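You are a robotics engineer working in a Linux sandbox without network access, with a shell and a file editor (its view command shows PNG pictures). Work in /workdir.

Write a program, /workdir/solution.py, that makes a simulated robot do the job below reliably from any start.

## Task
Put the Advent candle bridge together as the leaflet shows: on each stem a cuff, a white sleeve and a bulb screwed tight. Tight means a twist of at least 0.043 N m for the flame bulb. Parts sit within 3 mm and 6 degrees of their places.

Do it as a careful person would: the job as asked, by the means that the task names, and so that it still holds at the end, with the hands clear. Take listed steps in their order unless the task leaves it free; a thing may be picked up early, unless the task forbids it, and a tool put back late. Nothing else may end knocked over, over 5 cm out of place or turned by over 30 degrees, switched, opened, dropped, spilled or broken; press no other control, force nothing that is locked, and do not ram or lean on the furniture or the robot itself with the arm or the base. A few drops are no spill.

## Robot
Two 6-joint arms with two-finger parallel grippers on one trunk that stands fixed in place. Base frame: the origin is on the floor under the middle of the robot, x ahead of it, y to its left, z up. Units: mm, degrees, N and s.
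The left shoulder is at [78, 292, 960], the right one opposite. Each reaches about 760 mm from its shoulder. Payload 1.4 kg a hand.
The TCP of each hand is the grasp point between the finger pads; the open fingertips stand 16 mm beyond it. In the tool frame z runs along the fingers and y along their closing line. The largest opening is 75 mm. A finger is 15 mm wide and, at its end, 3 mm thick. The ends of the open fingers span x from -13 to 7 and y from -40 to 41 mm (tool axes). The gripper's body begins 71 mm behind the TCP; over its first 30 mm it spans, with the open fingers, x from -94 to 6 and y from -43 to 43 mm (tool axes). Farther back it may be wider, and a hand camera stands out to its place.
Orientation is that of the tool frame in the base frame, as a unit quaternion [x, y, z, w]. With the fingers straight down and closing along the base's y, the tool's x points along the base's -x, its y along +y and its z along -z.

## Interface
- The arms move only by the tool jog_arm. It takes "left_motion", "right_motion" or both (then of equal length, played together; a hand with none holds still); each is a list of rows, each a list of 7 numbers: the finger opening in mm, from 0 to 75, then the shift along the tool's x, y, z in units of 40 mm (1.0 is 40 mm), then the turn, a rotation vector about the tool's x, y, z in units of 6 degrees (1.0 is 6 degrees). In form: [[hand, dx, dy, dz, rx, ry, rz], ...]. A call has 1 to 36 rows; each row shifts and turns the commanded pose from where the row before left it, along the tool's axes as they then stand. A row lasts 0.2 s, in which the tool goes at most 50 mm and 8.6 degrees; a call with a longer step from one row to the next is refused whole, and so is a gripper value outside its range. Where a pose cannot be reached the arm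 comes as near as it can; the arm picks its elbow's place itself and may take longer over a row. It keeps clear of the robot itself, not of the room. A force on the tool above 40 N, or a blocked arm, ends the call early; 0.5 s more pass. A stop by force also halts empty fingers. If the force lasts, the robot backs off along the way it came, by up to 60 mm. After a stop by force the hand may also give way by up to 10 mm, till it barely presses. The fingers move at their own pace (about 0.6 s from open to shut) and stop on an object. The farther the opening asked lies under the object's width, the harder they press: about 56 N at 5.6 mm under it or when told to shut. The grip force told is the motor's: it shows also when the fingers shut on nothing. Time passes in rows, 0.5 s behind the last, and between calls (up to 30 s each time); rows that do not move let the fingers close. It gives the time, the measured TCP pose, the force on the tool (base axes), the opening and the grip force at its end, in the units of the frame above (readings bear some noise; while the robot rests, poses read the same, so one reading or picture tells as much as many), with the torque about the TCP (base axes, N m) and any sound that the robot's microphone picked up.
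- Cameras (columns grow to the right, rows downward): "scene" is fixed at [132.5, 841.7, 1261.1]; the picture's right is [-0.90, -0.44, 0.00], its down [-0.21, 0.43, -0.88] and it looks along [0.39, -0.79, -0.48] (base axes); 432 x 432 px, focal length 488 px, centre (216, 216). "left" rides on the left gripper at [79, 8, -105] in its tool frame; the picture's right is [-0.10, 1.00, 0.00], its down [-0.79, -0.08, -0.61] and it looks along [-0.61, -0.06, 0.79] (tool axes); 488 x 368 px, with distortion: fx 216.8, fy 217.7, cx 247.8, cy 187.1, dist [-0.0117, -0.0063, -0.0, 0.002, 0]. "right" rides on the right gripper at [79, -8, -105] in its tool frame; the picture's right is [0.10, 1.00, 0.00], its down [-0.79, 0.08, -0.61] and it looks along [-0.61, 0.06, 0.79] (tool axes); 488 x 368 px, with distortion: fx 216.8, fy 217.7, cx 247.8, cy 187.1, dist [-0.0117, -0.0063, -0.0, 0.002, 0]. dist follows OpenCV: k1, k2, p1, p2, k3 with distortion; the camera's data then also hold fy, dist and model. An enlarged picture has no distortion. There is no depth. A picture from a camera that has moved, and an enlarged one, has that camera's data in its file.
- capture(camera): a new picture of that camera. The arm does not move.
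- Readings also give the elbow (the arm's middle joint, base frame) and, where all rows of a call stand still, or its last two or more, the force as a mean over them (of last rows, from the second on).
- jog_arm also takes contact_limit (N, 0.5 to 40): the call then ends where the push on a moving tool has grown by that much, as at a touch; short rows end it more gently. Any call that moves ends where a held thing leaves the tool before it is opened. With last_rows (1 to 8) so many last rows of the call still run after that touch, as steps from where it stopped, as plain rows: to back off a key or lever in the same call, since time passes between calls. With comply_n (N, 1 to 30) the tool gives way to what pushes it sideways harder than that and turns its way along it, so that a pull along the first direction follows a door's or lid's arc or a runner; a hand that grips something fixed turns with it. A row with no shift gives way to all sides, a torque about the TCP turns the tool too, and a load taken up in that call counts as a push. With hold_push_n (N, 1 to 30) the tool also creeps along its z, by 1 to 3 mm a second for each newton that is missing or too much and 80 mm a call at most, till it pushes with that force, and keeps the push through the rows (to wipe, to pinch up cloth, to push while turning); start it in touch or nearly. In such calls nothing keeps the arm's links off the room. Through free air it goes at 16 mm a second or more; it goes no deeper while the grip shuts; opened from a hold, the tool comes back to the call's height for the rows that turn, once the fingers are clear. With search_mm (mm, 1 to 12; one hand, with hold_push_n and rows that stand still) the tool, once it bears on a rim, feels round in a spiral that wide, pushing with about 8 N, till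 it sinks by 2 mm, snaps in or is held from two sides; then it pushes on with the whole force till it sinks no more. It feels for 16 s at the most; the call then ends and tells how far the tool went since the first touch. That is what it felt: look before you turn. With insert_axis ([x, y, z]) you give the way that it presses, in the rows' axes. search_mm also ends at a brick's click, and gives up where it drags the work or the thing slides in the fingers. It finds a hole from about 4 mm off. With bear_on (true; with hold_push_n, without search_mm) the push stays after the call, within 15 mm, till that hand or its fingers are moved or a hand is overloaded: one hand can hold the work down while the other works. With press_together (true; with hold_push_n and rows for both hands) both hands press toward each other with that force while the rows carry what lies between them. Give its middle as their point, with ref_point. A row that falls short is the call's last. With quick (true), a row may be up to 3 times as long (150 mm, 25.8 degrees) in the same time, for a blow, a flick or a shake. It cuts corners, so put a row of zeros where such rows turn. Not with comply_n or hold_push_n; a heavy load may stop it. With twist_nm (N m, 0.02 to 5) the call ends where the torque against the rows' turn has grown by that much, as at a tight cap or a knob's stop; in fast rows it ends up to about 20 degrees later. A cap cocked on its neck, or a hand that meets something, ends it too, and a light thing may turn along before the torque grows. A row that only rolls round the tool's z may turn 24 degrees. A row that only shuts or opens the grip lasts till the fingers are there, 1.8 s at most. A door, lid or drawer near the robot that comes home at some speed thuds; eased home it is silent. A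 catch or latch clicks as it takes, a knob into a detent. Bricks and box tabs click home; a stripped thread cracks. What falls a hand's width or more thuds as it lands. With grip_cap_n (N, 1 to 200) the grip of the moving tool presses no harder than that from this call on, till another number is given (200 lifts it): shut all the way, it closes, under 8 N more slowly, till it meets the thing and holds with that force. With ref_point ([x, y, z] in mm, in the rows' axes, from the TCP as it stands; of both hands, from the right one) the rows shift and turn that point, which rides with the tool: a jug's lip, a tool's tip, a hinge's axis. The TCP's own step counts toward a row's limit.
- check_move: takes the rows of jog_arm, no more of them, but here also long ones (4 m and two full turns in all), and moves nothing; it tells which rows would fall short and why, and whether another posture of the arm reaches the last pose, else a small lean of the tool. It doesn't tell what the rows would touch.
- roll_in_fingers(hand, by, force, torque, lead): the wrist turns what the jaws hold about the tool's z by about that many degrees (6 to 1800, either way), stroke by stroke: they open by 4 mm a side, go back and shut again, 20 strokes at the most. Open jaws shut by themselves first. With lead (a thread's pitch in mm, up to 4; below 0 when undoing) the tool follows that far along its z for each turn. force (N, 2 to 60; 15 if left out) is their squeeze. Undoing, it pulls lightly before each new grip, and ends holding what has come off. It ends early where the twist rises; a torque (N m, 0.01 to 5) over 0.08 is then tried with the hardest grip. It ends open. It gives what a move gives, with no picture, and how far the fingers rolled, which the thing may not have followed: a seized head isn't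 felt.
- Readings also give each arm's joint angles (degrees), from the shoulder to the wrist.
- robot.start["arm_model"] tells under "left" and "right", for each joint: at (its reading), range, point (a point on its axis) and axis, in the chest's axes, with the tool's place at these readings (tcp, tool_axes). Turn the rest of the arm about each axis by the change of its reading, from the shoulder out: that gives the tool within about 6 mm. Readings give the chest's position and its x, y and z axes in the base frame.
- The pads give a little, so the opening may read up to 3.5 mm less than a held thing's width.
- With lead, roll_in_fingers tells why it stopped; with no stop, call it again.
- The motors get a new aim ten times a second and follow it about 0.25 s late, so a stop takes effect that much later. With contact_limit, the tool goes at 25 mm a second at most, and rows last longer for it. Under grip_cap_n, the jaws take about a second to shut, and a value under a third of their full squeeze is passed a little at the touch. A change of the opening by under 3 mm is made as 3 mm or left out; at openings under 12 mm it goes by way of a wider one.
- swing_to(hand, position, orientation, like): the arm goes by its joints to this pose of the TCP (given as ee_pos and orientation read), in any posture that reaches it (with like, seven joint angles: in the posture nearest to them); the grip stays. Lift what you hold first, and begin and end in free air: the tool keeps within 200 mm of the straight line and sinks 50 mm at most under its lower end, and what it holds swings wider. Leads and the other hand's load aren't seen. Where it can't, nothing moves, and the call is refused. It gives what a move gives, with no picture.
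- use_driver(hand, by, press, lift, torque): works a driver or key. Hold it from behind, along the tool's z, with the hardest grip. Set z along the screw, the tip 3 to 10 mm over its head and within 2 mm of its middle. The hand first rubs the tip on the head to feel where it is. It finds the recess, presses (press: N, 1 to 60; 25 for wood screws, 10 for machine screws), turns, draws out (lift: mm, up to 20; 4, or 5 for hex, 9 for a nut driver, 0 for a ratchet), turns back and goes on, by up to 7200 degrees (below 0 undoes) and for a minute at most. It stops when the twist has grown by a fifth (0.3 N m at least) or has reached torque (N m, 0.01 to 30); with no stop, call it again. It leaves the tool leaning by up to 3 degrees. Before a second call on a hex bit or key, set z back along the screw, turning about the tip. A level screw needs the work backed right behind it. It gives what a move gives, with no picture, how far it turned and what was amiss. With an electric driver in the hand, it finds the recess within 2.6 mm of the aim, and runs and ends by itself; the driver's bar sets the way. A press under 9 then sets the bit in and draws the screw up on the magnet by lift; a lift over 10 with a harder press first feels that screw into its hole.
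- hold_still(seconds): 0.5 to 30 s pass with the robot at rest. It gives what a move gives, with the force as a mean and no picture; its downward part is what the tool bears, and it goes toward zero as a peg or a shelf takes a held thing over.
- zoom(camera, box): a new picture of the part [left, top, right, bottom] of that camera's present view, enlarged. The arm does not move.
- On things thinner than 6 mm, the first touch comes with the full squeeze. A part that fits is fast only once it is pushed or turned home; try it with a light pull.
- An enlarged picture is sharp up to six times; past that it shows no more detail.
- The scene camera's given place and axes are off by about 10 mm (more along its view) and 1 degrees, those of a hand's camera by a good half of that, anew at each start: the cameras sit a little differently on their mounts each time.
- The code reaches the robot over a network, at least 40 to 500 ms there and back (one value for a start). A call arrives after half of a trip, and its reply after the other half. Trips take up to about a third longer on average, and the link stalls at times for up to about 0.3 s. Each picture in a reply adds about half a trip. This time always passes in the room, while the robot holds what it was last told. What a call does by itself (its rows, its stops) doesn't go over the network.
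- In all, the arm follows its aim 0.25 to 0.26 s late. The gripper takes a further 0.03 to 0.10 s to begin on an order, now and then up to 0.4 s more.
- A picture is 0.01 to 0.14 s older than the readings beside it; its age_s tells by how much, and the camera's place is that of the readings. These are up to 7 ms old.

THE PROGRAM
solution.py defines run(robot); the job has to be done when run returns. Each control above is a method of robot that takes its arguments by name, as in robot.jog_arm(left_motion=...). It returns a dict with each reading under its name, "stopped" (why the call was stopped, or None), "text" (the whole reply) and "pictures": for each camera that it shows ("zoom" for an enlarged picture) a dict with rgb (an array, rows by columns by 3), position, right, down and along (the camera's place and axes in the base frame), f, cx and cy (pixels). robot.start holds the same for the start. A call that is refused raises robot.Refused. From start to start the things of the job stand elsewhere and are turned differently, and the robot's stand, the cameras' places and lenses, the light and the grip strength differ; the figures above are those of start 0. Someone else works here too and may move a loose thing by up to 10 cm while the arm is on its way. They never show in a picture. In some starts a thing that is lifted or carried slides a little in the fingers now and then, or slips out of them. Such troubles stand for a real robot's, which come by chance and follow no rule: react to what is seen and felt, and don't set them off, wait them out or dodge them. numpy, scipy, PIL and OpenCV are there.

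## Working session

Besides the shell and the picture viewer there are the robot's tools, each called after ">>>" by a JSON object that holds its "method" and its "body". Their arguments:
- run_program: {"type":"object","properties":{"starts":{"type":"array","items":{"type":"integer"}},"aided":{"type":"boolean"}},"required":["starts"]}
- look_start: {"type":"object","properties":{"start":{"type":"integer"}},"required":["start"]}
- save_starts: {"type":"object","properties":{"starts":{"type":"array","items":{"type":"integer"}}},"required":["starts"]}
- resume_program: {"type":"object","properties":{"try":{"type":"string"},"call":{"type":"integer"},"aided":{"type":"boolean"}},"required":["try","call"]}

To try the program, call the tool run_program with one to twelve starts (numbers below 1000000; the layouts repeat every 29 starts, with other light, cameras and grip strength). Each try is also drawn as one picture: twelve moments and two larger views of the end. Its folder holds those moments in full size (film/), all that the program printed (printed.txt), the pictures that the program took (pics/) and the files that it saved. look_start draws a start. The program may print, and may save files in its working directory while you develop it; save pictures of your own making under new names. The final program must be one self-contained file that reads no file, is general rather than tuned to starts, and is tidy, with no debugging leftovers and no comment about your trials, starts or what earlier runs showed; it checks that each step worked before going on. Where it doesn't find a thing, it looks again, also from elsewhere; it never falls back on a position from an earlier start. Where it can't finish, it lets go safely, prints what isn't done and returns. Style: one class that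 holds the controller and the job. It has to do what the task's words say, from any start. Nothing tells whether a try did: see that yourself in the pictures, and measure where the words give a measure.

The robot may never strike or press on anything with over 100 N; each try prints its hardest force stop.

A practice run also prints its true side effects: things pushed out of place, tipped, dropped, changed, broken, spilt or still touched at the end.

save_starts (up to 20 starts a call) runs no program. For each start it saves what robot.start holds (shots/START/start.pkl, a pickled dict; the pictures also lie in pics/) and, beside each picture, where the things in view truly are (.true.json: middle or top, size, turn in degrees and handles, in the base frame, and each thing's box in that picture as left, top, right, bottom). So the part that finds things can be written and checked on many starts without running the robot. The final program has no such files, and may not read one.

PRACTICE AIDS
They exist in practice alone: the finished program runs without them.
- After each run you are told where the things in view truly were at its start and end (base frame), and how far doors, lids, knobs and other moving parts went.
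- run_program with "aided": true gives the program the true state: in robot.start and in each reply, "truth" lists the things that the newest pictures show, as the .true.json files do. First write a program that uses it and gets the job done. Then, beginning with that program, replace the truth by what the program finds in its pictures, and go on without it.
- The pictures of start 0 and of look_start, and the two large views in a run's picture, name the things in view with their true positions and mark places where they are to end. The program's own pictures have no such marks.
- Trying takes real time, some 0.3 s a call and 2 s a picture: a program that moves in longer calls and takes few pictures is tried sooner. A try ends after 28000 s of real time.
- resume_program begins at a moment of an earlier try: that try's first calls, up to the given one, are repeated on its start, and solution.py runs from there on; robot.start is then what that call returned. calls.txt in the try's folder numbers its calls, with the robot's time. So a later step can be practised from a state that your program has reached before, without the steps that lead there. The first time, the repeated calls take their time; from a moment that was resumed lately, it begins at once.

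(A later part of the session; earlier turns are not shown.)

View /workdir/tmp/a.png

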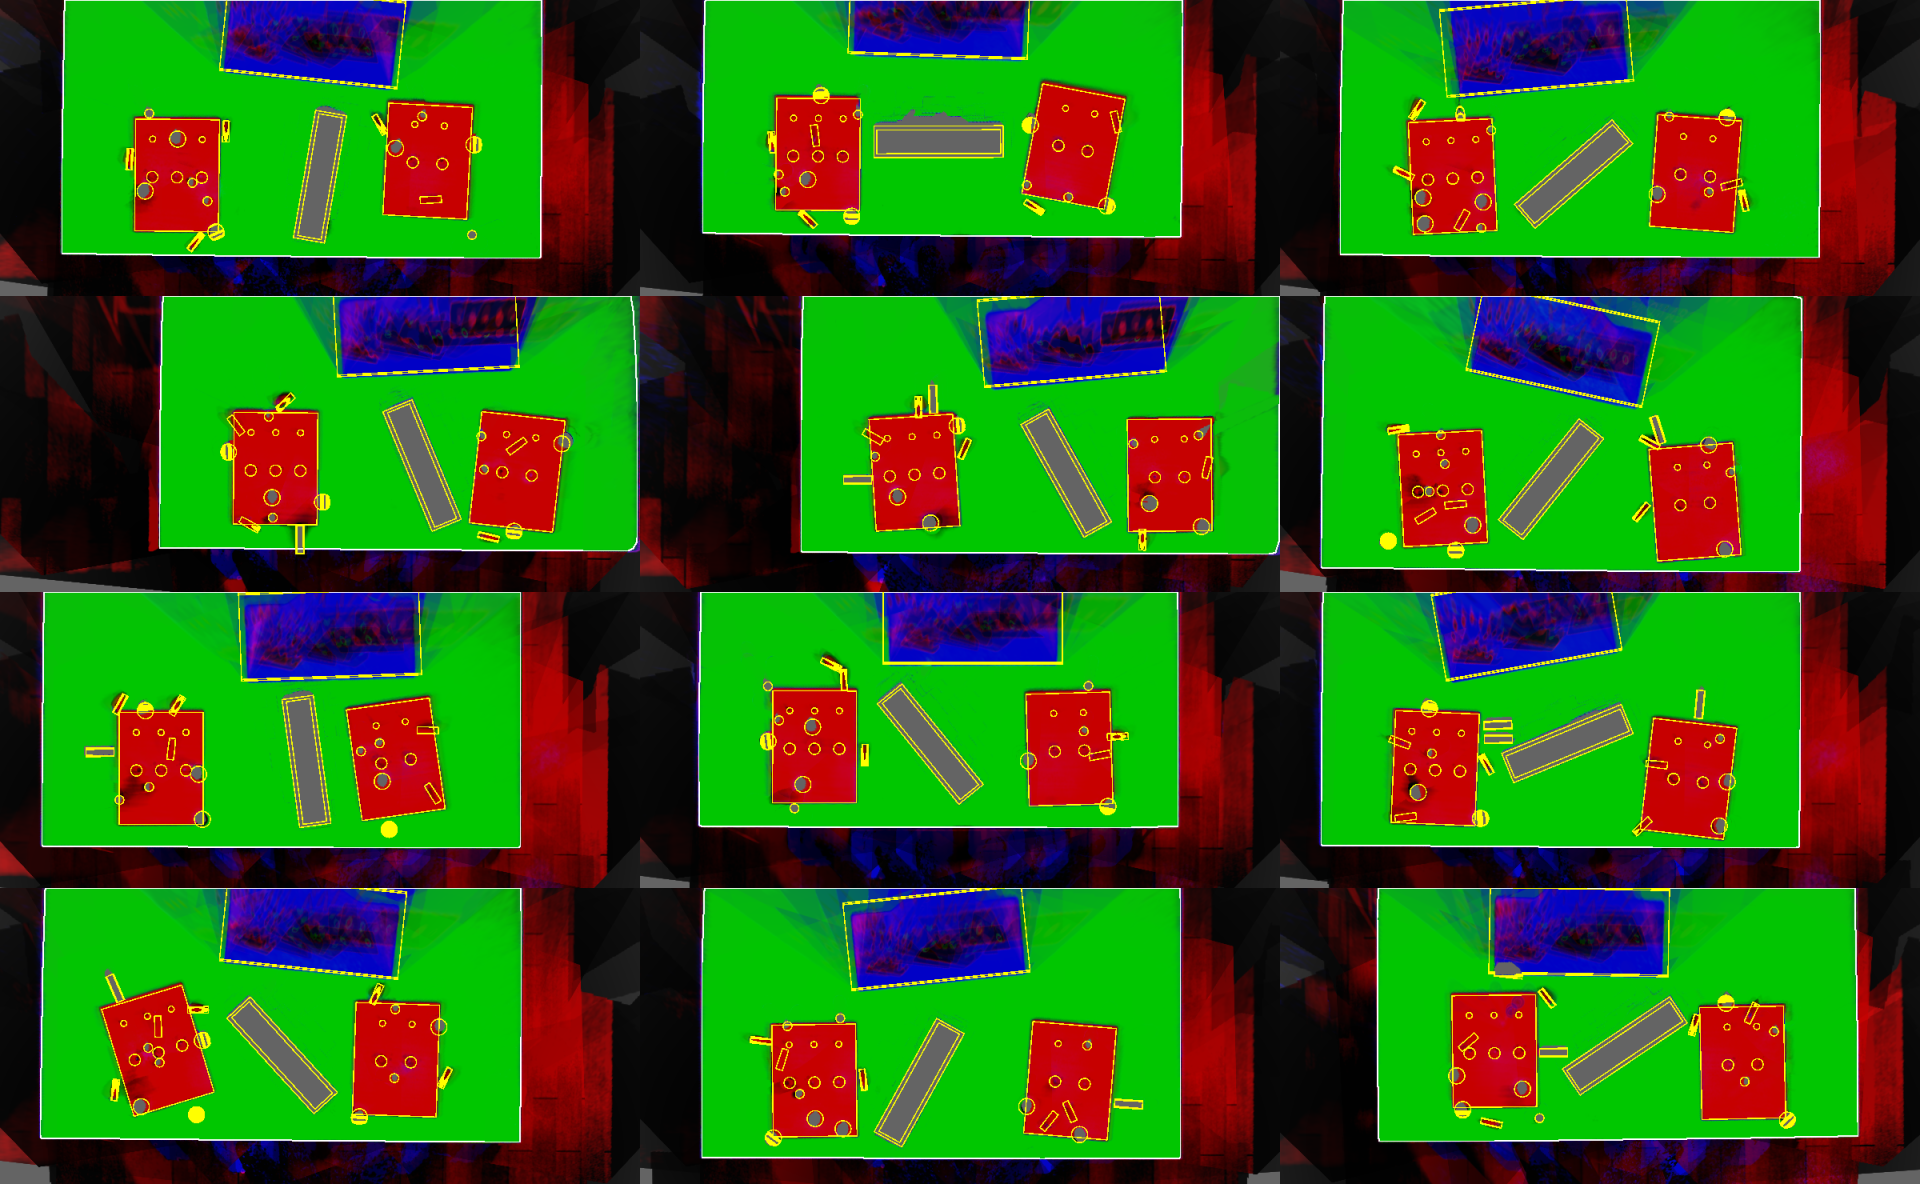

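```bash
cd /workdir; wc src/*.py dev/*.py
```

```text
   175    850   5972 src/a_head.py
    93    596   4562 src/b_shapes.py
   258   1811  13562 src/c_vision.py
    65    389   2870 src/d_room.py
    30    186   1415 src/e_class.py
    45    246   2224 src/f_model.py
   214   1377  12555 src/g_see.py
   104    822   6455 src/h_plan.py
    43    116   1963 dev/an1.py
    44    147   2766 dev/an2.py
    28    107   1920 dev/an3.py
    18     60   1031 dev/an5.py
    80    209   4690 dev/arm1.py
    15     39   1336 dev/cal0.py
    33    119   2479 dev/col.py
    10     58    790 dev/det.py
     9     44    655 dev/det2.py
    11     40    783 dev/det3.py
    15     53   1433 dev/ex10.py
    19     40   1108 dev/ex11.py
    26     58   1237 dev/ex2.py
    31     67   1689 dev/ex3.py
    45     92   2572 dev/ex4.py
    37    121   1694 dev/ex5.py
    19     41   1336 dev/ex6.py
    15     21   1224 dev/ex7.py
    12     34    747 dev/ex8.py
    14     26   1387 dev/ex9.py
    14     35    808 dev/exc.py
    58    237   3878 dev/fing.py
    82    202   4477 dev/kin.py
    15     59    695 dev/lay.py
     7     18    364 dev/maps.py
    48    225   2991 dev/off.py
    17     81   1277 dev/pl1.py
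    11     35    622 dev/show.py
    16     32   1138 dev/views.py
   134    354   9379 dev/vis0.py
  1910   9047 108084 total
```

```bash
cd /workdir; cat src/a_head.py src/b_shapes.py
```

```text
"""Puts the Advent candle bridge together: a cuff, a sleeve and a tight bulb on each of its stems.

Units are mm, degrees, N and s. Poses are 4 x 4 matrices, and most helpers also take stacks of
them. The hand cameras find everything by fitting known shapes to the edges in their pictures;
the base and the boards double as targets from which the errors of the arms are learnt.
"""
from itertools import product
from types import SimpleNamespace as Record

import cv2
import numpy as np
from scipy.ndimage import gaussian_filter1d
from scipy.spatial import ConvexHull
from scipy.spatial.transform import Rotation

X, Y, Z = np.eye(3)
TABLE = 740.0


# ------------------------------------------------------------------ poses

def norm(v):
    return np.linalg.norm(v, axis=-1)


def unit(v):
    return v / (norm(v)[..., None] + 1e-12)


def shift(v):
    v = np.asarray(v, float)
    pose = np.tile(np.eye(4), v.shape[:-1] + (1, 1))
    pose[..., :3, 3] = v
    return pose


def turn(axis, angle=1.0):
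    """The rotation by the vector axis * angle."""
    v = np.radians(np.asarray(angle, float)[..., None] * axis)
    pose = shift(0 * v)
    pose[..., :3, :3] = Rotation.from_rotvec(v.reshape(-1, 3)).as_matrix().reshape(v.shape + (3,))
    return pose


def nudge(v):
    """The pose given by a shift and a rotation vector."""
    return shift(v[..., :3]) @ turn(v[..., 3:])


def twist(pose):
    """The shift and the rotation vector of a pose."""
    v = Rotation.from_matrix(pose[..., :3, :3].reshape(-1, 3, 3)).as_rotvec()
    return np.concatenate([place(pose), np.degrees(v).reshape(place(pose).shape)], -1)


def inverse(pose):
    return np.linalg.inv(pose)


def place(pose):
    return pose[..., :3, 3]


def axis_of(pose):
    return pose[..., :3, 2]


def carry(pose, points):
    return points @ np.swapaxes(pose[..., :3, :3], -1, -2) + place(pose)[..., None, :]


def heading(v):
    return np.degrees(np.arctan2(v[..., 1], v[..., 0]))


def slope(v):
    """The angle of a direction from straight up."""
    return np.degrees(np.arctan2(norm(v[..., :2]), v[..., 2]))


def wrap(angle, period=360):
    return (angle + period / 2) % period - period / 2


def along(point, direction):
    """A pose at the point with its z in that direction and its y level."""
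    return shift(point) @ turn(Z, heading(direction)) @ turn(Y, slope(direction))


def on_table(spot):
    """The pose of a thing that stands on the table at (x, y, turn)."""
    spot = np.asarray(spot, float)
    return shift(spot * [1, 1, 0] + TABLE * Z) @ turn(Z, spot[..., 2])


def tool_at(point, azimuth, lean):
    """A tool that points down and leans towards the azimuth, its camera on the underside."""
    return shift(point) @ turn(Z, azimuth) @ turn(Y, 180 - np.asarray(lean))


def combos(*ranges):
    return [a.ravel().astype(float) for a in np.meshgrid(*ranges, indexing='ij')]


# ------------------------------------------------------------------ arms

LOW = np.array([-148, -88, 24, -88, -88, -118.0])
HIGH = np.array([148, 118, 175, 88, 88, 118.0])
JOINT_AXES = (Z, Y, Y, Y, X, Z)
JOINT_ZEROS = (0, 0, -90, -90, 0, 0)
LINKS = shift([(0, 0, 0), (20, 0, 0), (0, 0, 264), (245, 0, 60), (0, 0, -74), (0, 0, 0)])
FLANGE = turn(Y, 180) @ shift([44, 0, 166.3])
MASSES = ((1, 1.47, (0, 0, 132)), (2, 1.0, (122, 0, 30)), (3, 0.47, (0, 0, -74)),
          (4, 0.4, (0, 0, -31)), (5, 0.6, (-9, 0, -81)))
# What may be wrong with an arm: joint offsets, sag per N m, play, its mount, the camera's mount.
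ARM_DOUBT = np.array([1.5, 1.5, 1.5, 3, 3, 3, 0.01, 0.1, 0.1, 0.3, 0.8, 0.8] + [0.15] * 6
                     + [10, 6, 6, 0.4, 0.8, 0.1] + [6, 6, 6, 0.5, 0.5, 0.5])
POSE_DOUBT = np.array([1, 1, 1, 0.15, 0.15, 0.15])


def links(q):
    """The poses of the six links and of the tool, from the arm's mount."""
    poses = [np.eye(4)]
    for j in range(6):
        poses.append(poses[-1] @ LINKS[j] @ turn(JOINT_AXES[j], q[..., j] + JOINT_ZEROS[j]))
    return poses[1:] + [poses[-1] @ FLANGE]


def joints_for(pose):
    """The joint angles for a tool pose from the arm's mount; nan where it is out of reach."""
    wrist = pose @ inverse(FLANGE)
    centre = place(wrist)
    yaw = heading(centre)
    m = turn(Z, -yaw) @ wrist
    pitch = np.arctan2(m[..., 0, 2], m[..., 2, 2])
    r, z = norm(centre[..., :2]) + 74 * np.sin(pitch) - 20, centre[..., 2] + 74 * np.cos(pitch)
    upper, fore = 264, np.hypot(245, 60)
    cosine = (r * r + z * z - upper ** 2 - fore ** 2) / (2 * upper * fore)
    bend = np.arccos(np.where(abs(cosine) <= 1, cosine, np.nan))
    shoulder = np.arctan2(r, z) - np.arctan2(fore * np.sin(bend), upper + fore * np.cos(bend))
    elbow = bend + np.arctan2(60, 245)
    return wrap(np.degrees(np.stack([
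        np.radians(yaw), shoulder, elbow, pitch - shoulder - elbow + np.pi,
        -np.arcsin(np.clip(m[..., 1, 2], -1, 1)), np.arctan2(m[..., 1, 0], m[..., 1, 1])], -1)))


def leeway(q):
    """How far the joints are from their nearest limit."""
    return np.nan_to_num(np.minimum(q - LOW, HIGH - q).min(-1), nan=-99)


def torques(q, masses=MASSES):
    """The torque that the weight of the masses (link, kg, centre) puts on each joint."""
    poses = links(q)
    torque = np.zeros(q.shape)
    for link, mass, centre in masses:
        point = place(poses[link] @ shift(centre))
        for j in range(min(link, 5) + 1):
            lever = np.cross(poses[j][..., :3, :3] @ JOINT_AXES[j], point - place(poses[j]))
            torque[..., j] -= mass * 9.81e-3 * lever[..., 2]
    return torque


def joint_errors(torque, errors):
    return errors[..., :6] + errors[..., 6:12] * torque + errors[..., 12:18] * np.tanh(torque / 0.05)


def jacobian(q):
    """The tool's shift and turn per degree of each joint."""
    poses = links(q)
    axes = np.array([pose[:3, :3] @ axis for pose, axis in zip(poses, JOINT_AXES)])
    levers = place(poses[6]) - place(np.array(poses[:6]))
    return np.hstack([np.radians(np.cross(axes, levers)), axes]).T


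# ------------------------------------------------------------------ shapes

def box(length, width, bottom, top, x=0.0, y=0.0):
    return np.array(list(product((x - length / 2, x + length / 2),
                                 (y - width / 2, y + width / 2), (bottom, top))))


def lathe(profile, x=0.0, y=0.0):
    angles = np.arange(28) * np.pi / 14
    return np.array([(x + 1.004 * r * np.cos(a), y + 1.004 * r * np.sin(a), z)
                     for r, z in profile for a in angles])


def post(radius, bottom, top, x=0.0, y=0.0):
    return lathe([(radius, bottom), (radius, top)], x, y)


def mouth(radius, z, x=0.0, y=0.0):
    """The rim of a hole, as a very flat disc."""
    return 'hole', post(radius, z - 0.03, z + 0.03, x, y)


def shape(pieces, spacing):
    """A body of convex pieces (colour, corners), with samples along all their edges."""
    solids, rows = [], []
    for index, (colour, corners) in enumerate(pieces):
        hull = ConvexHull(corners)
        centre = (corners.min(0) + corners.max(0)) / 2
        solids.append(Record(colour=colour, corners=corners[hull.vertices], centre=centre,
                             radius=norm(corners - centre).max(),
                             planes=np.unique(hull.equations.round(5), axis=0)))
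        for face, corner in product(range(len(hull.simplices)), range(3)):
            other = hull.neighbors[face, corner]
            one, two = hull.equations[[face, other]]
            if other > face and one[:3] @ two[:3] < 0.99999:
                a, b = corners[np.delete(hull.simplices[face], corner)]
                count = max(1, round(norm(b - a) / spacing))
                rows += [np.r_[a + (b - a) * (k + 0.5) / count, unit(b - a), one, two, index,
                               min(spacing, norm(b - a))] for k in range(count)]
    rows = np.array(rows)
    colours = np.array([solid.colour for solid in solids])[rows[:, 14].astype(int)]
    keep = np.ones(len(rows), bool)
    for index, solid in enumerate(solids):
        inside = (rows[:, :3] @ solid.planes[:, :3].T + solid.planes[:, 3]).max(1) < 0.05
        keep &= ~(inside & (rows[:, 14] != index) & (colours == solid.colour))
    rows = rows[keep]
    return Record(solids=solids, points=rows[:, :3], tangents=rows[:, 3:6], one=rows[:, 6:10],
                  two=rows[:, 10:14], owner=rows[:, 14], lengths=rows[:, 15], colours=colours[keep])


def board(rows=(), way=1):
    return shape([('wood', box(279.4, 209.4, 0, 8))] + [piece for y in rows for piece in (
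        ('peg', post(14, 8, 22, -5 * way, y)), mouth(5.7, 22, -5 * way, y),
        ('peg', post(7.5, 8, 24, 90 * way, y)))], 4)


def cuff(colour):
    return shape([(colour, lathe([(17, -7), (20, -4), (20, 4), (17, 7)])),
                  mouth(9.3, 7), mouth(9.3, -7)], 2)


def finger(side, sections):
    """The corners of a finger between sections (z, back, front, thickness), from its pad."""
    return np.array([(x, side * y, z) for z, back, front, thick in sections
                     for x in (back, front) for y in (0, thick)])


STEM_TOPS = np.array([(62.0 * k, 0, 155.0 - 20 * abs(k)) for k in range(-2, 3)])
STEM_LENGTH = 85
STEM_CUFFS = ('green', 'gold', 'green', 'gold', 'green')
BASE = shape([('red', box(323, 79, 0, 12.3))]
             + [('red', box(309.3 - 124 * k, 59.2, (12.3, 30, 50)[k], 30 + 20 * k)) for k in range(3)]
             + [piece for x, _, z in STEM_TOPS for piece in (
                 ('steel', post(7.8, z - STEM_LENGTH, z - 11.4, x)),
                 ('black', post(7.75, z - 11.4, z, x)), mouth(5.3, z, x))], 4)
SLAB = board()
BOARDS = [board(rows, way) for rows in ((-62, 0, 62), (-37, 37)) for way in (1, -1)]
FINGER = ((14.2, 6.7, -4.8, 2.8), (-13.2, 7, -26.4, 7.55), (-30, 7.2, -46, 14.4), (-58, 7, -94, 28))
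FINGERS = [shape([('finger', finger(side, FINGER[k:k + 2])) for k in range(3)], 2) for side in (-1, 1)]
GRIPPER = shape([('gripper', box(104, 96, -101, -66, -43))], 50)
# Each kind of part about its middle, z along its axis; a bulb's z points to its tip.
KINDS = {
    'green': Record(shape=cuff('green'), half=7, radius=20, count=3),
    'gold': Record(shape=cuff('gold'), half=7, radius=20, count=2),
    'white': Record(shape=shape([('white', post(11, -35, 35)), mouth(8.9, 35), mouth(8.9, -35)], 2),
                    half=35, radius=11, count=5),
    'bulb': Record(shape=shape([
        ('bulb', lathe([(8.22, -16.5), (8.5, -1.3), (4.95, 16.8), (1.14, 26.5)])),
        ('steel', lathe([(2.5, -25.3), (4.6, -23.2), (4.6, -16.5)]))], 2),
        half=26.5, radius=8.5, count=5),
}
```

```bash
cd /workdir; cat src/c_vision.py src/d_room.py src/e_class.py src/f_model.py
```

```text
# ------------------------------------------------------------------ pictures

def project(view, points):
    """The pixels of points that are given in the camera's frame."""
    return view.f * points[..., :2] / np.maximum(points[..., 2:], 1) + view.centre


def sample(image, pixels, border=cv2.BORDER_REPLICATE):
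    pixels = np.clip(pixels, -999, 9999).astype(np.float32)
    return cv2.remap(image, pixels[..., 0], pixels[..., 1], cv2.INTER_LINEAR, borderMode=border)


def ramp(value, zero, one):
    return np.clip((value - zero) / (one - zero), 0, 1)


def cover(view, bodies, grow=0):
    """The mask of the pixels that the bodies (shape, pose in the camera's frame) take up."""
    mask = np.zeros(view.rgb.shape[:2], np.uint8)
    for body, pose in bodies:
        for solid in body.solids:
            corners = carry(pose, solid.corners)
            if corners[:, 2].max() > 10:
                pixels = np.clip(project(view, corners), -4000, 4000).round().astype(np.int32)
                cv2.fillConvexPoly(mask, cv2.convexHull(pixels), 1)
    return cv2.dilate(mask, np.ones((2 * grow + 1,) * 2, np.uint8)) > 0


def crosses(solid, eye, points, beyond=1.0):
    """Which of the sight lines from the eye to the points pass through the solid."""
    rays = points - eye
    hit = norm(np.cross(unit(rays), solid.centre - eye)) < solid.radius
    height = solid.planes[:, :3] @ eye + solid.planes[:, 3] + 0.05
    rate = rays[hit] @ solid.planes[:, :3].T
    reached = -height / np.where(rate == 0, 1e-12, rate)
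    hit[hit] = np.where(rate < 0, reached, 0).max(1) < np.where(rate < 0, beyond, reached).min(1)
    return hit


def visible_edges(view, bodies, index, outer=False):
    """The edge samples of one of the bodies that show in the view; outer: its main colour's outline."""
    body, pose = bodies[index]
    eye = inverse(pose)[:, 3]
    one, two = body.one @ eye > 0, body.two @ eye > 0
    crease = one & two & ((body.one * body.two)[:, :3].sum(1) < 0.8)
    colour = body.solids[0].colour
    seen = np.flatnonzero((one != two) & (body.colours == colour) if outer else (one != two) | crease)
    pixels = project(view, carry(pose, body.points[seen]))
    seen = seen[((pixels > 3) & (pixels < np.array(view.rgb.shape[1::-1]) - 4)).all(1)]
    outward = unit((body.one + body.two)[seen, :3])
    clear = np.ones(len(seen), bool)
    for k, (other, other_pose) in enumerate(bodies):
        into = inverse(other_pose)
        points = carry(into @ pose, body.points[seen] + 0.15 * outward)
        for n, solid in enumerate(other.solids):
            if solid.colour != 'hole':
                hit = crosses(solid, place(into), points, 9.0 if outer and k == index else 1.0)
                clear &= ~hit | ((k == index) & (body.owner[seen] == n))
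    seen, outward = seen[clear], outward[clear]
    points = body.points[seen]
    pixels = project(view, carry(pose, points))
    tangent = project(view, carry(pose, points + 0.1 * body.tangents[seen])) - pixels
    normals = unit(tangent) @ [[0, 1], [-1, 0]]
    normals *= np.sign(((project(view, carry(pose, points + 0.1 * outward)) - pixels) * normals).sum(1))[:, None]
    weights = np.minimum(norm(tangent) * 10 * body.lengths[seen] / 4, 1) * np.where(crease[seen], 0.4, 1)
    return Record(points=points, pixels=pixels, normals=normals, weights=weights, rim=~crease[seen],
                  amount=weights @ ~crease[seen], found=0.0, swell=0.0, colour=colour)


def find_edges(image, pixels, normals, reach):
    """Offsets and strengths of the three clearest edges along each normal.

    In a colour picture any edge counts, in a map of one colour only that colour's end."""
    steps = np.arange(-reach - 2, reach + 2.01, 0.5)
    line = pixels[:, None] + steps[:, None] * normals[:, None]
    aside = (normals @ [[0, 1], [-1, 0]])[:, None]
    profile = sum(sample(image, line + k * aside) for k in (-1, 0, 1)) / 3
    blur = 1.6 if image.ndim == 3 else 2 + reach / 5
    change = gaussian_filter1d(profile, blur, axis=1, order=1, mode='nearest') * blur
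    change = norm(change) if image.ndim == 3 else -100 * change
    before, at, after = change[:, 3:-5], change[:, 4:-4], change[:, 5:-3]
    peaks = np.where((at > before) & (at >= after), np.maximum(at, 0), 0)
    best = np.arange(len(pixels))[:, None], np.argsort(-peaks, axis=1)[:, :3]
    bend = np.minimum(before[best] - 2 * at[best] + after[best], -1e-6)
    offsets = steps[4:-4][best[1]] + np.clip((before[best] - after[best]) / bend / 4, -0.5, 0.5)
    return offsets, peaks[best] / (peaks[best] + 10)


def fit(scenes, x, mean, information, use_colour=True):
    """Adjusts the numbers x, within their prior, till the bodies match their pictures.

    scenes(stack of x) lists (view, [(shape, stack of poses in the camera's frame)], wanted),
    where wanted tells which bodies to match; the others only hide things. The search begins
    as wide as the prior asks for, by colour, and narrows to the sharp edges. Gives x, what
    the pictures add to its information, and the edges of each wanted body."""
    reach, doubt = np.inf, np.linalg.inv(information)
    while True:
        by_colour = use_colour and 6 < reach < np.inf
        edges = []
        for view, stacks, wanted in scenes(x + 0.01 * np.eye(len(x) + 1, len(x), -1)):
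            bodies = [(body, np.reshape(stack, (-1, 4, 4))[0]) for body, stack in stacks]
            for index in wanted:
                edge = visible_edges(view, bodies, index, by_colour)
                moved = project(view, carry(stacks[index][1][1:], edge.points)) - edge.pixels
                edge.slopes = (moved * edge.normals).sum(2).T / 0.01
                edge.image = view.colours[edge.colour] if by_colour else view.rgb
                edges.append(edge)
        seen = [edge for edge in edges if len(edge.points)]
        if not seen:
            return x, 0 * information, edges
        if reach == np.inf:
            slopes = np.vstack([edge.slopes for edge in seen])
            reach = np.clip(2.5 * np.sqrt(np.percentile((slopes @ doubt * slopes).sum(1), 80)), 3.5, 36)
            continue
        for edge in seen:
            edge.offsets, edge.strengths = find_edges(edge.image, edge.pixels, edge.normals, round(reach))
        step = 0 * x
        for spread in np.array([0.6, 0.45, 0.3, 0.25]) * reach:
            terms = [weigh(edge, step, spread, reach) for edge in seen]
            gained = sum(square for square, _ in terms)
            step = np.linalg.solve(information + gained, information @ (mean - x) + sum(pull for _, pull in terms))
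        x = x + step
        if reach == 2:
            return x, gained, edges
        reach = max(2, 0.65 * reach)


def weigh(edge, step, spread, reach):
    """One body's terms of the normal equations. Edges count the more, the nearer they lie to
    where the step puts them; blur may have swollen or shrunk the whole outline a little."""
    miss = edge.offsets - (edge.slopes @ step + edge.swell * edge.rim)[:, None]
    votes = edge.strengths * np.exp(-0.5 * (miss / spread) ** 2)
    votes *= (edge.weights * 0.3 / spread ** 2 / (votes.sum(1) + 0.15))[:, None]
    slopes = np.column_stack([edge.slopes, edge.rim])
    square, pull = slopes.T * votes.sum(1) @ slopes, slopes.T @ (votes * edge.offsets).sum(1)
    stiffness = square[-1, -1] + 1 / 0.4 ** 2
    give = square[-1, :-1] / stiffness
    edge.swell = pull[-1] / stiffness - give @ step
    edge.found = edge.weights @ (edge.rim & ((abs(miss) < 0.5 * reach) & (edge.strengths > 0.2)).any(1))
    return square[:-1, :-1] - np.outer(square[-1, :-1], give), pull[:-1] - give * pull[-1]


def share_found(edges):
    """The part of the bodies' outlines that the pictures bear out."""
    return sum(edge.found for edge in edges) / (sum(edge.amount for edge in edges) + 1)


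def colour_maps(rgb):
    """How much each pixel looks like each of the materials, from 0 to 1."""
    r, g, b = np.moveaxis(np.log(cv2.GaussianBlur(rgb, (0, 0), 0.8) + 8), -1, 0)
    finger = ramp(np.maximum(r, g), 4.7, 4.2)
    reddish, bluish, light = r - g + 0.05, b - g + 0.27, g - 5.0
    # The table, or else the wood, shows the cast and the exposure of this picture.
    table = (abs(reddish) < 0.11) & (abs(bluish) < 0.2) & (light > -0.6)
    wood = (abs(reddish - 0.32) < 0.12) & (abs(bluish + 0.2) < 0.3) & (light > -0.6)
    for sure, usual in ((table, (0, 0, 0)), (wood, (0.32, -0.2, -0.06))):
        if sure.mean() > 0.04:
            reddish, bluish, light = (tint - np.median(tint[sure]) + value
                                      for tint, value in zip((reddish, bluish, light), usual))
            break
    warm = reddish + 0.25 * bluish
    if wood.mean() > 0.02:
        warm = warm * 0.26 / np.clip(np.median(warm[wood]), 0.2, 0.32)
    red = ramp(reddish + 0.55 * bluish, 0.35, 0.5) * ramp(r, 3.4, 3.8)
    pale = ramp(warm, 0.04, 0.08) * ramp(warm, 0.25, 0.2)
    return {'finger': finger, 'red': red,
            'table': ramp(reddish + 0.1 * bluish, 0.1, 0.06) * ramp(reddish, -0.2, -0.12) * ramp(light, -1.4, -1),
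            'wood': ramp(reddish, 0.15, 0.23) * (1 - red) * ramp(light, -1, -0.6),
            'green': ramp(reddish + 0.1 * bluish, -0.09, -0.2) * ramp(light, -1.8, -1.4),
            'gold': ramp(bluish - 0.9 * np.minimum(light, 0), -0.35, -0.6) * ramp(reddish, 0.1, 0.2) * (1 - red),
            'white': ramp(warm, 0.04, 0.08) * ramp(warm, 0.29, 0.24) * ramp(bluish - 0.5 * np.minimum(light, 0), -0.1, 0.02),
            'bulb': pale * ramp(bluish, -0.02, -0.14) * ramp(light, -0.6, -0.3),
            'hole': ramp(light, -0.5, -1.0)}


# ------------------------------------------------------------------ top views

CELL = 2.0
WORKTOP = (200, 800, -740, 740)


def ground(area, height=TABLE):
    """The points of a level grid over the area (x from, x to, y from, y to)."""
    xs, ys = np.meshgrid(np.arange(area[0], area[1], CELL), np.arange(area[2], area[3], CELL), indexing='ij')
    return np.stack([xs, ys, 0 * xs + height], -1)


def from_above(views, colour, points):
    """The evidence (-1 to 1) for a colour at a grid of points; 0 where no view shows them."""
    total, weight = 0, 0
    for view in views:
        seen = carry(inverse(view.camera), points).astype(np.float32)
        pixels = project(view, seen)
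        trust = sample(view.free, pixels, cv2.BORDER_CONSTANT) * np.minimum(300 / norm(seen), 1.5) ** 3
        total, weight = total + trust * (2 * sample(view.colours[colour], pixels) - 1), weight + trust
    return (total / (weight + 0.02)).astype(np.float32)


def match(views, points, template, count):
    """The spots of a grid that suit a template best, as (score, point, turn).

    A layer of the template is (colour, height, weight, inside), inside(x, y) being its form."""
    tops = {layer[:2]: None for layer in template.layers}
    tops = {(colour, height): from_above(views, colour, points + height * Z) for colour, height in tops}
    offsets = ground((-template.size, template.size + 1) * 2)
    scores, turns = np.full(points.shape[:2], -9.0), np.zeros(points.shape[:2])
    for angle in template.turns:
        x, y, _ = np.moveaxis(carry(turn(Z, -angle), offsets), -1, 0)
        score = sum(cv2.filter2D(tops[colour, height], -1, weight * inside(x, y) / inside(x, y).sum(),
                                 borderType=cv2.BORDER_CONSTANT)
                    for colour, height, weight, inside in template.layers)
        turns[score > scores] = angle
        scores = np.maximum(scores, score)
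    found = []
    for _ in range(count):
        best = np.unravel_index(scores.argmax(), scores.shape)
        found.append((scores[best], points[best], turns[best]))
        scores[norm(points - points[best]) < template.apart] = -9
    return found


def oblong(length, width):
    return lambda x, y: (abs(x) <= length / 2) & (abs(y) <= width / 2)


def ring(inner, outer):
    return lambda x, y: (np.hypot(x, y) >= inner) & (np.hypot(x, y) <= outer)


def flame(more):
    return lambda x, y: (x > -16 - more) & (abs(y) <= np.minimum(8, (30 - x) / 3.4) + more) & (x < 26 + more)


def without(whole, hole):
    return lambda x, y: whole(x, y) & ~hole(x, y)


BASE_TEMPLATE = Record(size=170, apart=100, turns=range(0, 180, 6), layers=[
    ('red', 8, 0.4, oblong(320, 76)), ('red', 28, 0.3, oblong(310, 58)),
    ('red', 48, 0.2, oblong(186, 58)), ('red', 68, 0.1, oblong(62, 58))])
BOARD_TEMPLATE = Record(size=200, apart=220, turns=range(-90, 90, 4), layers=[
    ('wood', 8, 0.5, without(oblong(280, 210), oblong(240, 170))),
    ('table', 4, 0.5, without(oblong(312, 242), oblong(280, 210)))])
# The ways in which parts rest: the slope of their axis, and how far that may be off.
PART_TEMPLATES = [
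    Record(kind=colour, slope=0, sway=14, size=30, apart=30, turns=[0], layers=[
        (colour, 11, 0.65, ring(10, 19)), (colour, 11, -0.35, ring(24, 30))]) for colour in ('green', 'gold')
] + [
    Record(kind='white', slope=0, sway=1, size=22, apart=18, turns=[0], layers=[
        ('hole', 70, 0.35, ring(0, 6)), ('white', 70, 0.25, ring(0, 10)), ('white', 55, 0.1, ring(0, 8)),
        ('hole', 70, -0.15, ring(10, 16)), ('white', 70, -0.15, ring(15, 22))]),
    Record(kind='white', slope=90, sway=10, size=46, apart=20, turns=range(0, 180, 10), layers=[
        ('white', 13, 0.55, oblong(64, 16)), ('white', 13, -0.45, without(oblong(86, 38), oblong(74, 26)))]),
    Record(kind='bulb', slope=94, sway=7, size=36, apart=16, turns=range(0, 360, 12), layers=[
        ('bulb', 8, 0.6, flame(-1)), ('bulb', 8, -0.4, without(flame(7), flame(2)))]),
]


# ------------------------------------------------------------------ keeping clear

def block(pose, half):
    """An obstacle: a box with these half sizes, or a cylinder (radius, half length)."""
    return Record(into=inverse(pose), half=np.array(half, float), centre=place(pose), radius=norm(np.array(half)))


def blocks_of(body, pose):
    """The pieces of a body as obstacles."""
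    return [block(pose @ shift(solid.centre), np.ptp(solid.corners, axis=0)[(len(solid.corners) > 8):] / 2)
            for solid in body.solids if solid.colour != 'hole']


def stand(front, width):
    """The leaflet, which leans back from its lower edge."""
    return block(front @ turn(Y, 22) @ shift([100, 0, 160]), (100, width / 2, 160))


ROBOT_BEAM = block(shift([40, 0, 838]), (135, 430, 62))


def distance(obstacles, points):
    """How far the points are from the nearest obstacle; below 0 inside one."""
    flat = np.reshape(points, (-1, 3))
    least = np.full(len(flat), 99.0)
    for obstacle in obstacles:
        near = np.flatnonzero((abs(flat - obstacle.centre) < obstacle.radius + 99).all(1))
        local = abs(carry(obstacle.into, flat[near]))
        if len(obstacle.half) == 2:
            local = np.column_stack([norm(local[:, :2]), local[:, 2]])
        beyond = local - obstacle.half
        least[near] = np.minimum(least[near], norm(np.maximum(beyond, 0)) + np.minimum(beyond.max(1), 0))
    return least.reshape(np.shape(points)[:-1])


def finger_balls():
    """Balls (x, y, z, radius) that fill a finger, y counting outward from its pad."""
    heights, *measures = np.array(FINGER)[::-1].T
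    balls = []
    for z in (12.8, 8, 2, -5, -13, -22, -33, -46):
        back, front, thick = (np.interp(z, heights, values) for values in measures)
        count = int((back - front - thick) / max(thick, 5)) + 2
        balls += [(x, thick / 2, z, thick / 2 + (12.8 - z) / 20)
                  for x in np.linspace(front + thick / 2, back - thick / 2, count)]
    return np.array(balls)


FINGER_BALLS = finger_balls()
# With some room to spare: the gripper's body, its motor, the camera and its bracket ...
HAND_BALLS = np.array([(x, y, -78, 26) for x in (-77, -44, -11) for y in (-42, -14, 14, 42)]
                      + [(-44, 0, z, 38) for z in (-115, -150, -185)]
                      + [(88, y, -118, 28) for y in (-6, 6)] + [(x, 0, -125, 18) for x in (5, 30, 55)], float)
# ... and, by link, the forearm and the wrist.
ARM_BALLS = ((2, np.array([(x, 0, 60, 50) for x in (90, 145, 195, 245)], float)),
             (3, np.array([(x, 0, -74, 42) for x in (-50, 50)], float)))


def part_balls(kind):
    """Balls that fill a part."""
    if kind in STEM_CUFFS:
        return np.c_[post(13, 0, 0)[:28:3], np.full(10, 8)]
    size = KINDS[kind]
    return np.array([(0, 0, z, size.radius) for z in np.linspace(5 - size.half, size.half - 5, 6)])


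# ------------------------------------------------------------------ the job

LIFT = 65       # above a loose part, to look at it and to leave with it
HOVER = 10      # between a held part and its stem while the camera compares them
RETREAT = 45    # above the stem, after letting go
DEPTHS = {'green': 30, 'gold': 30, 'white': 30, 'bulb': 4}      # how far a part is led onto its stem
SCREW_SPOT = np.array([-1.5, 0, 6])     # of the pads, where they hold a bulb to turn it


class CandleBridge:
    """Controls both arms and does the job."""

    def __init__(self, robot):
        self.robot = robot
        self.reply = robot.start
        self.arms = [Record(name=name, side=side, slots=slice(30 * k, 30 * k + 30),
                            mount=shift([60, 300 * side, 960]), held=None, load=0.0,
                            opening=robot.start[name + '_opening'])
                     for k, (name, side) in enumerate((('left', 1), ('right', -1)))]
        self.marks = [Record(shape=None, slots=slice(60 + 3 * k, 63 + 3 * k)) for k in range(3)]
        self.base = self.marks[0]
        self.mean = np.zeros(69)
        self.information = np.diag(np.r_[ARM_DOUBT, ARM_DOUBT, np.ones(9)] ** -2.0)
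        self.views = []
        self.surveyed = False
        self.parts = []
        self.mounted = []
        self.rim = np.array([[-1.0, 0, 200]])
        self.leaflet = stand(on_table([600, 0, 0]), 1400)

    # -------------------------------------------------------------- where things are

    def joints(self, arm):
        """The arm's joint angles, made finer with the reading of the tool's pose."""
        a = self.reply[arm.name + '_joint angles']
        q = np.array([-arm.side * a[0], a[1], a[3], a[4], arm.side * (a[5] - 90), arm.side * a[6]])
        read = shift(self.reply[arm.name + '_ee_pos'])
        read[:3, :3] = Rotation.from_quat(self.reply[arm.name + '_orientation']).as_matrix()
        own = arm.mount @ links(q)[6]
        miss = np.r_[place(read) - place(own), twist(read @ inverse(own))[3:], np.zeros(6)]
        noise = np.repeat([0.05, 0.035, 0.03], [3, 3, 6])
        slopes = np.vstack([jacobian(q), np.eye(6)])
        return q + np.linalg.lstsq(slopes / noise[:, None], miss / noise, rcond=None)[0]

    def arm_poses(self, arm, q, state=None):
        """Where the links and the tool truly are at these joint readings."""
        errors = (self.mean if state is None else state)[..., arm.slots]
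        mount = arm.mount @ nudge(errors[..., 18:24])
        return [mount @ pose for pose in links(q + joint_errors(torques(q), errors))]

    def tool(self, arm):
        return self.arm_poses(arm, self.joints(arm))[6]

    def solve(self, arm, pose):
        """The joint readings at which the tool truly has this pose."""
        errors = self.mean[arm.slots]
        q = joints_for(inverse(arm.mount @ nudge(errors[18:24])) @ pose)
        return q - joint_errors(torques(np.nan_to_num(q)), errors)

    def lens(self, view, state):
        """The camera's true pose on the tool."""
        at = place(view.lens)
        return shift(at) @ nudge(state[..., view.arm.slots][..., 24:]) @ shift(-at) @ view.lens

    def pose_of(self, mark):
        return on_table(self.mean[mark.slots])

    def loosen(self, mark, doubt, spot=None):
        """Admits that the base or a board may have moved that far, or to about that spot."""
        covariance = np.linalg.inv(self.information)
        covariance[mark.slots, mark.slots] += np.diag([doubt, doubt, doubt / 2.5]) ** 2
        self.information = np.linalg.inv(covariance)
        if spot is not None:
            self.mean[mark.slots] = spot
```

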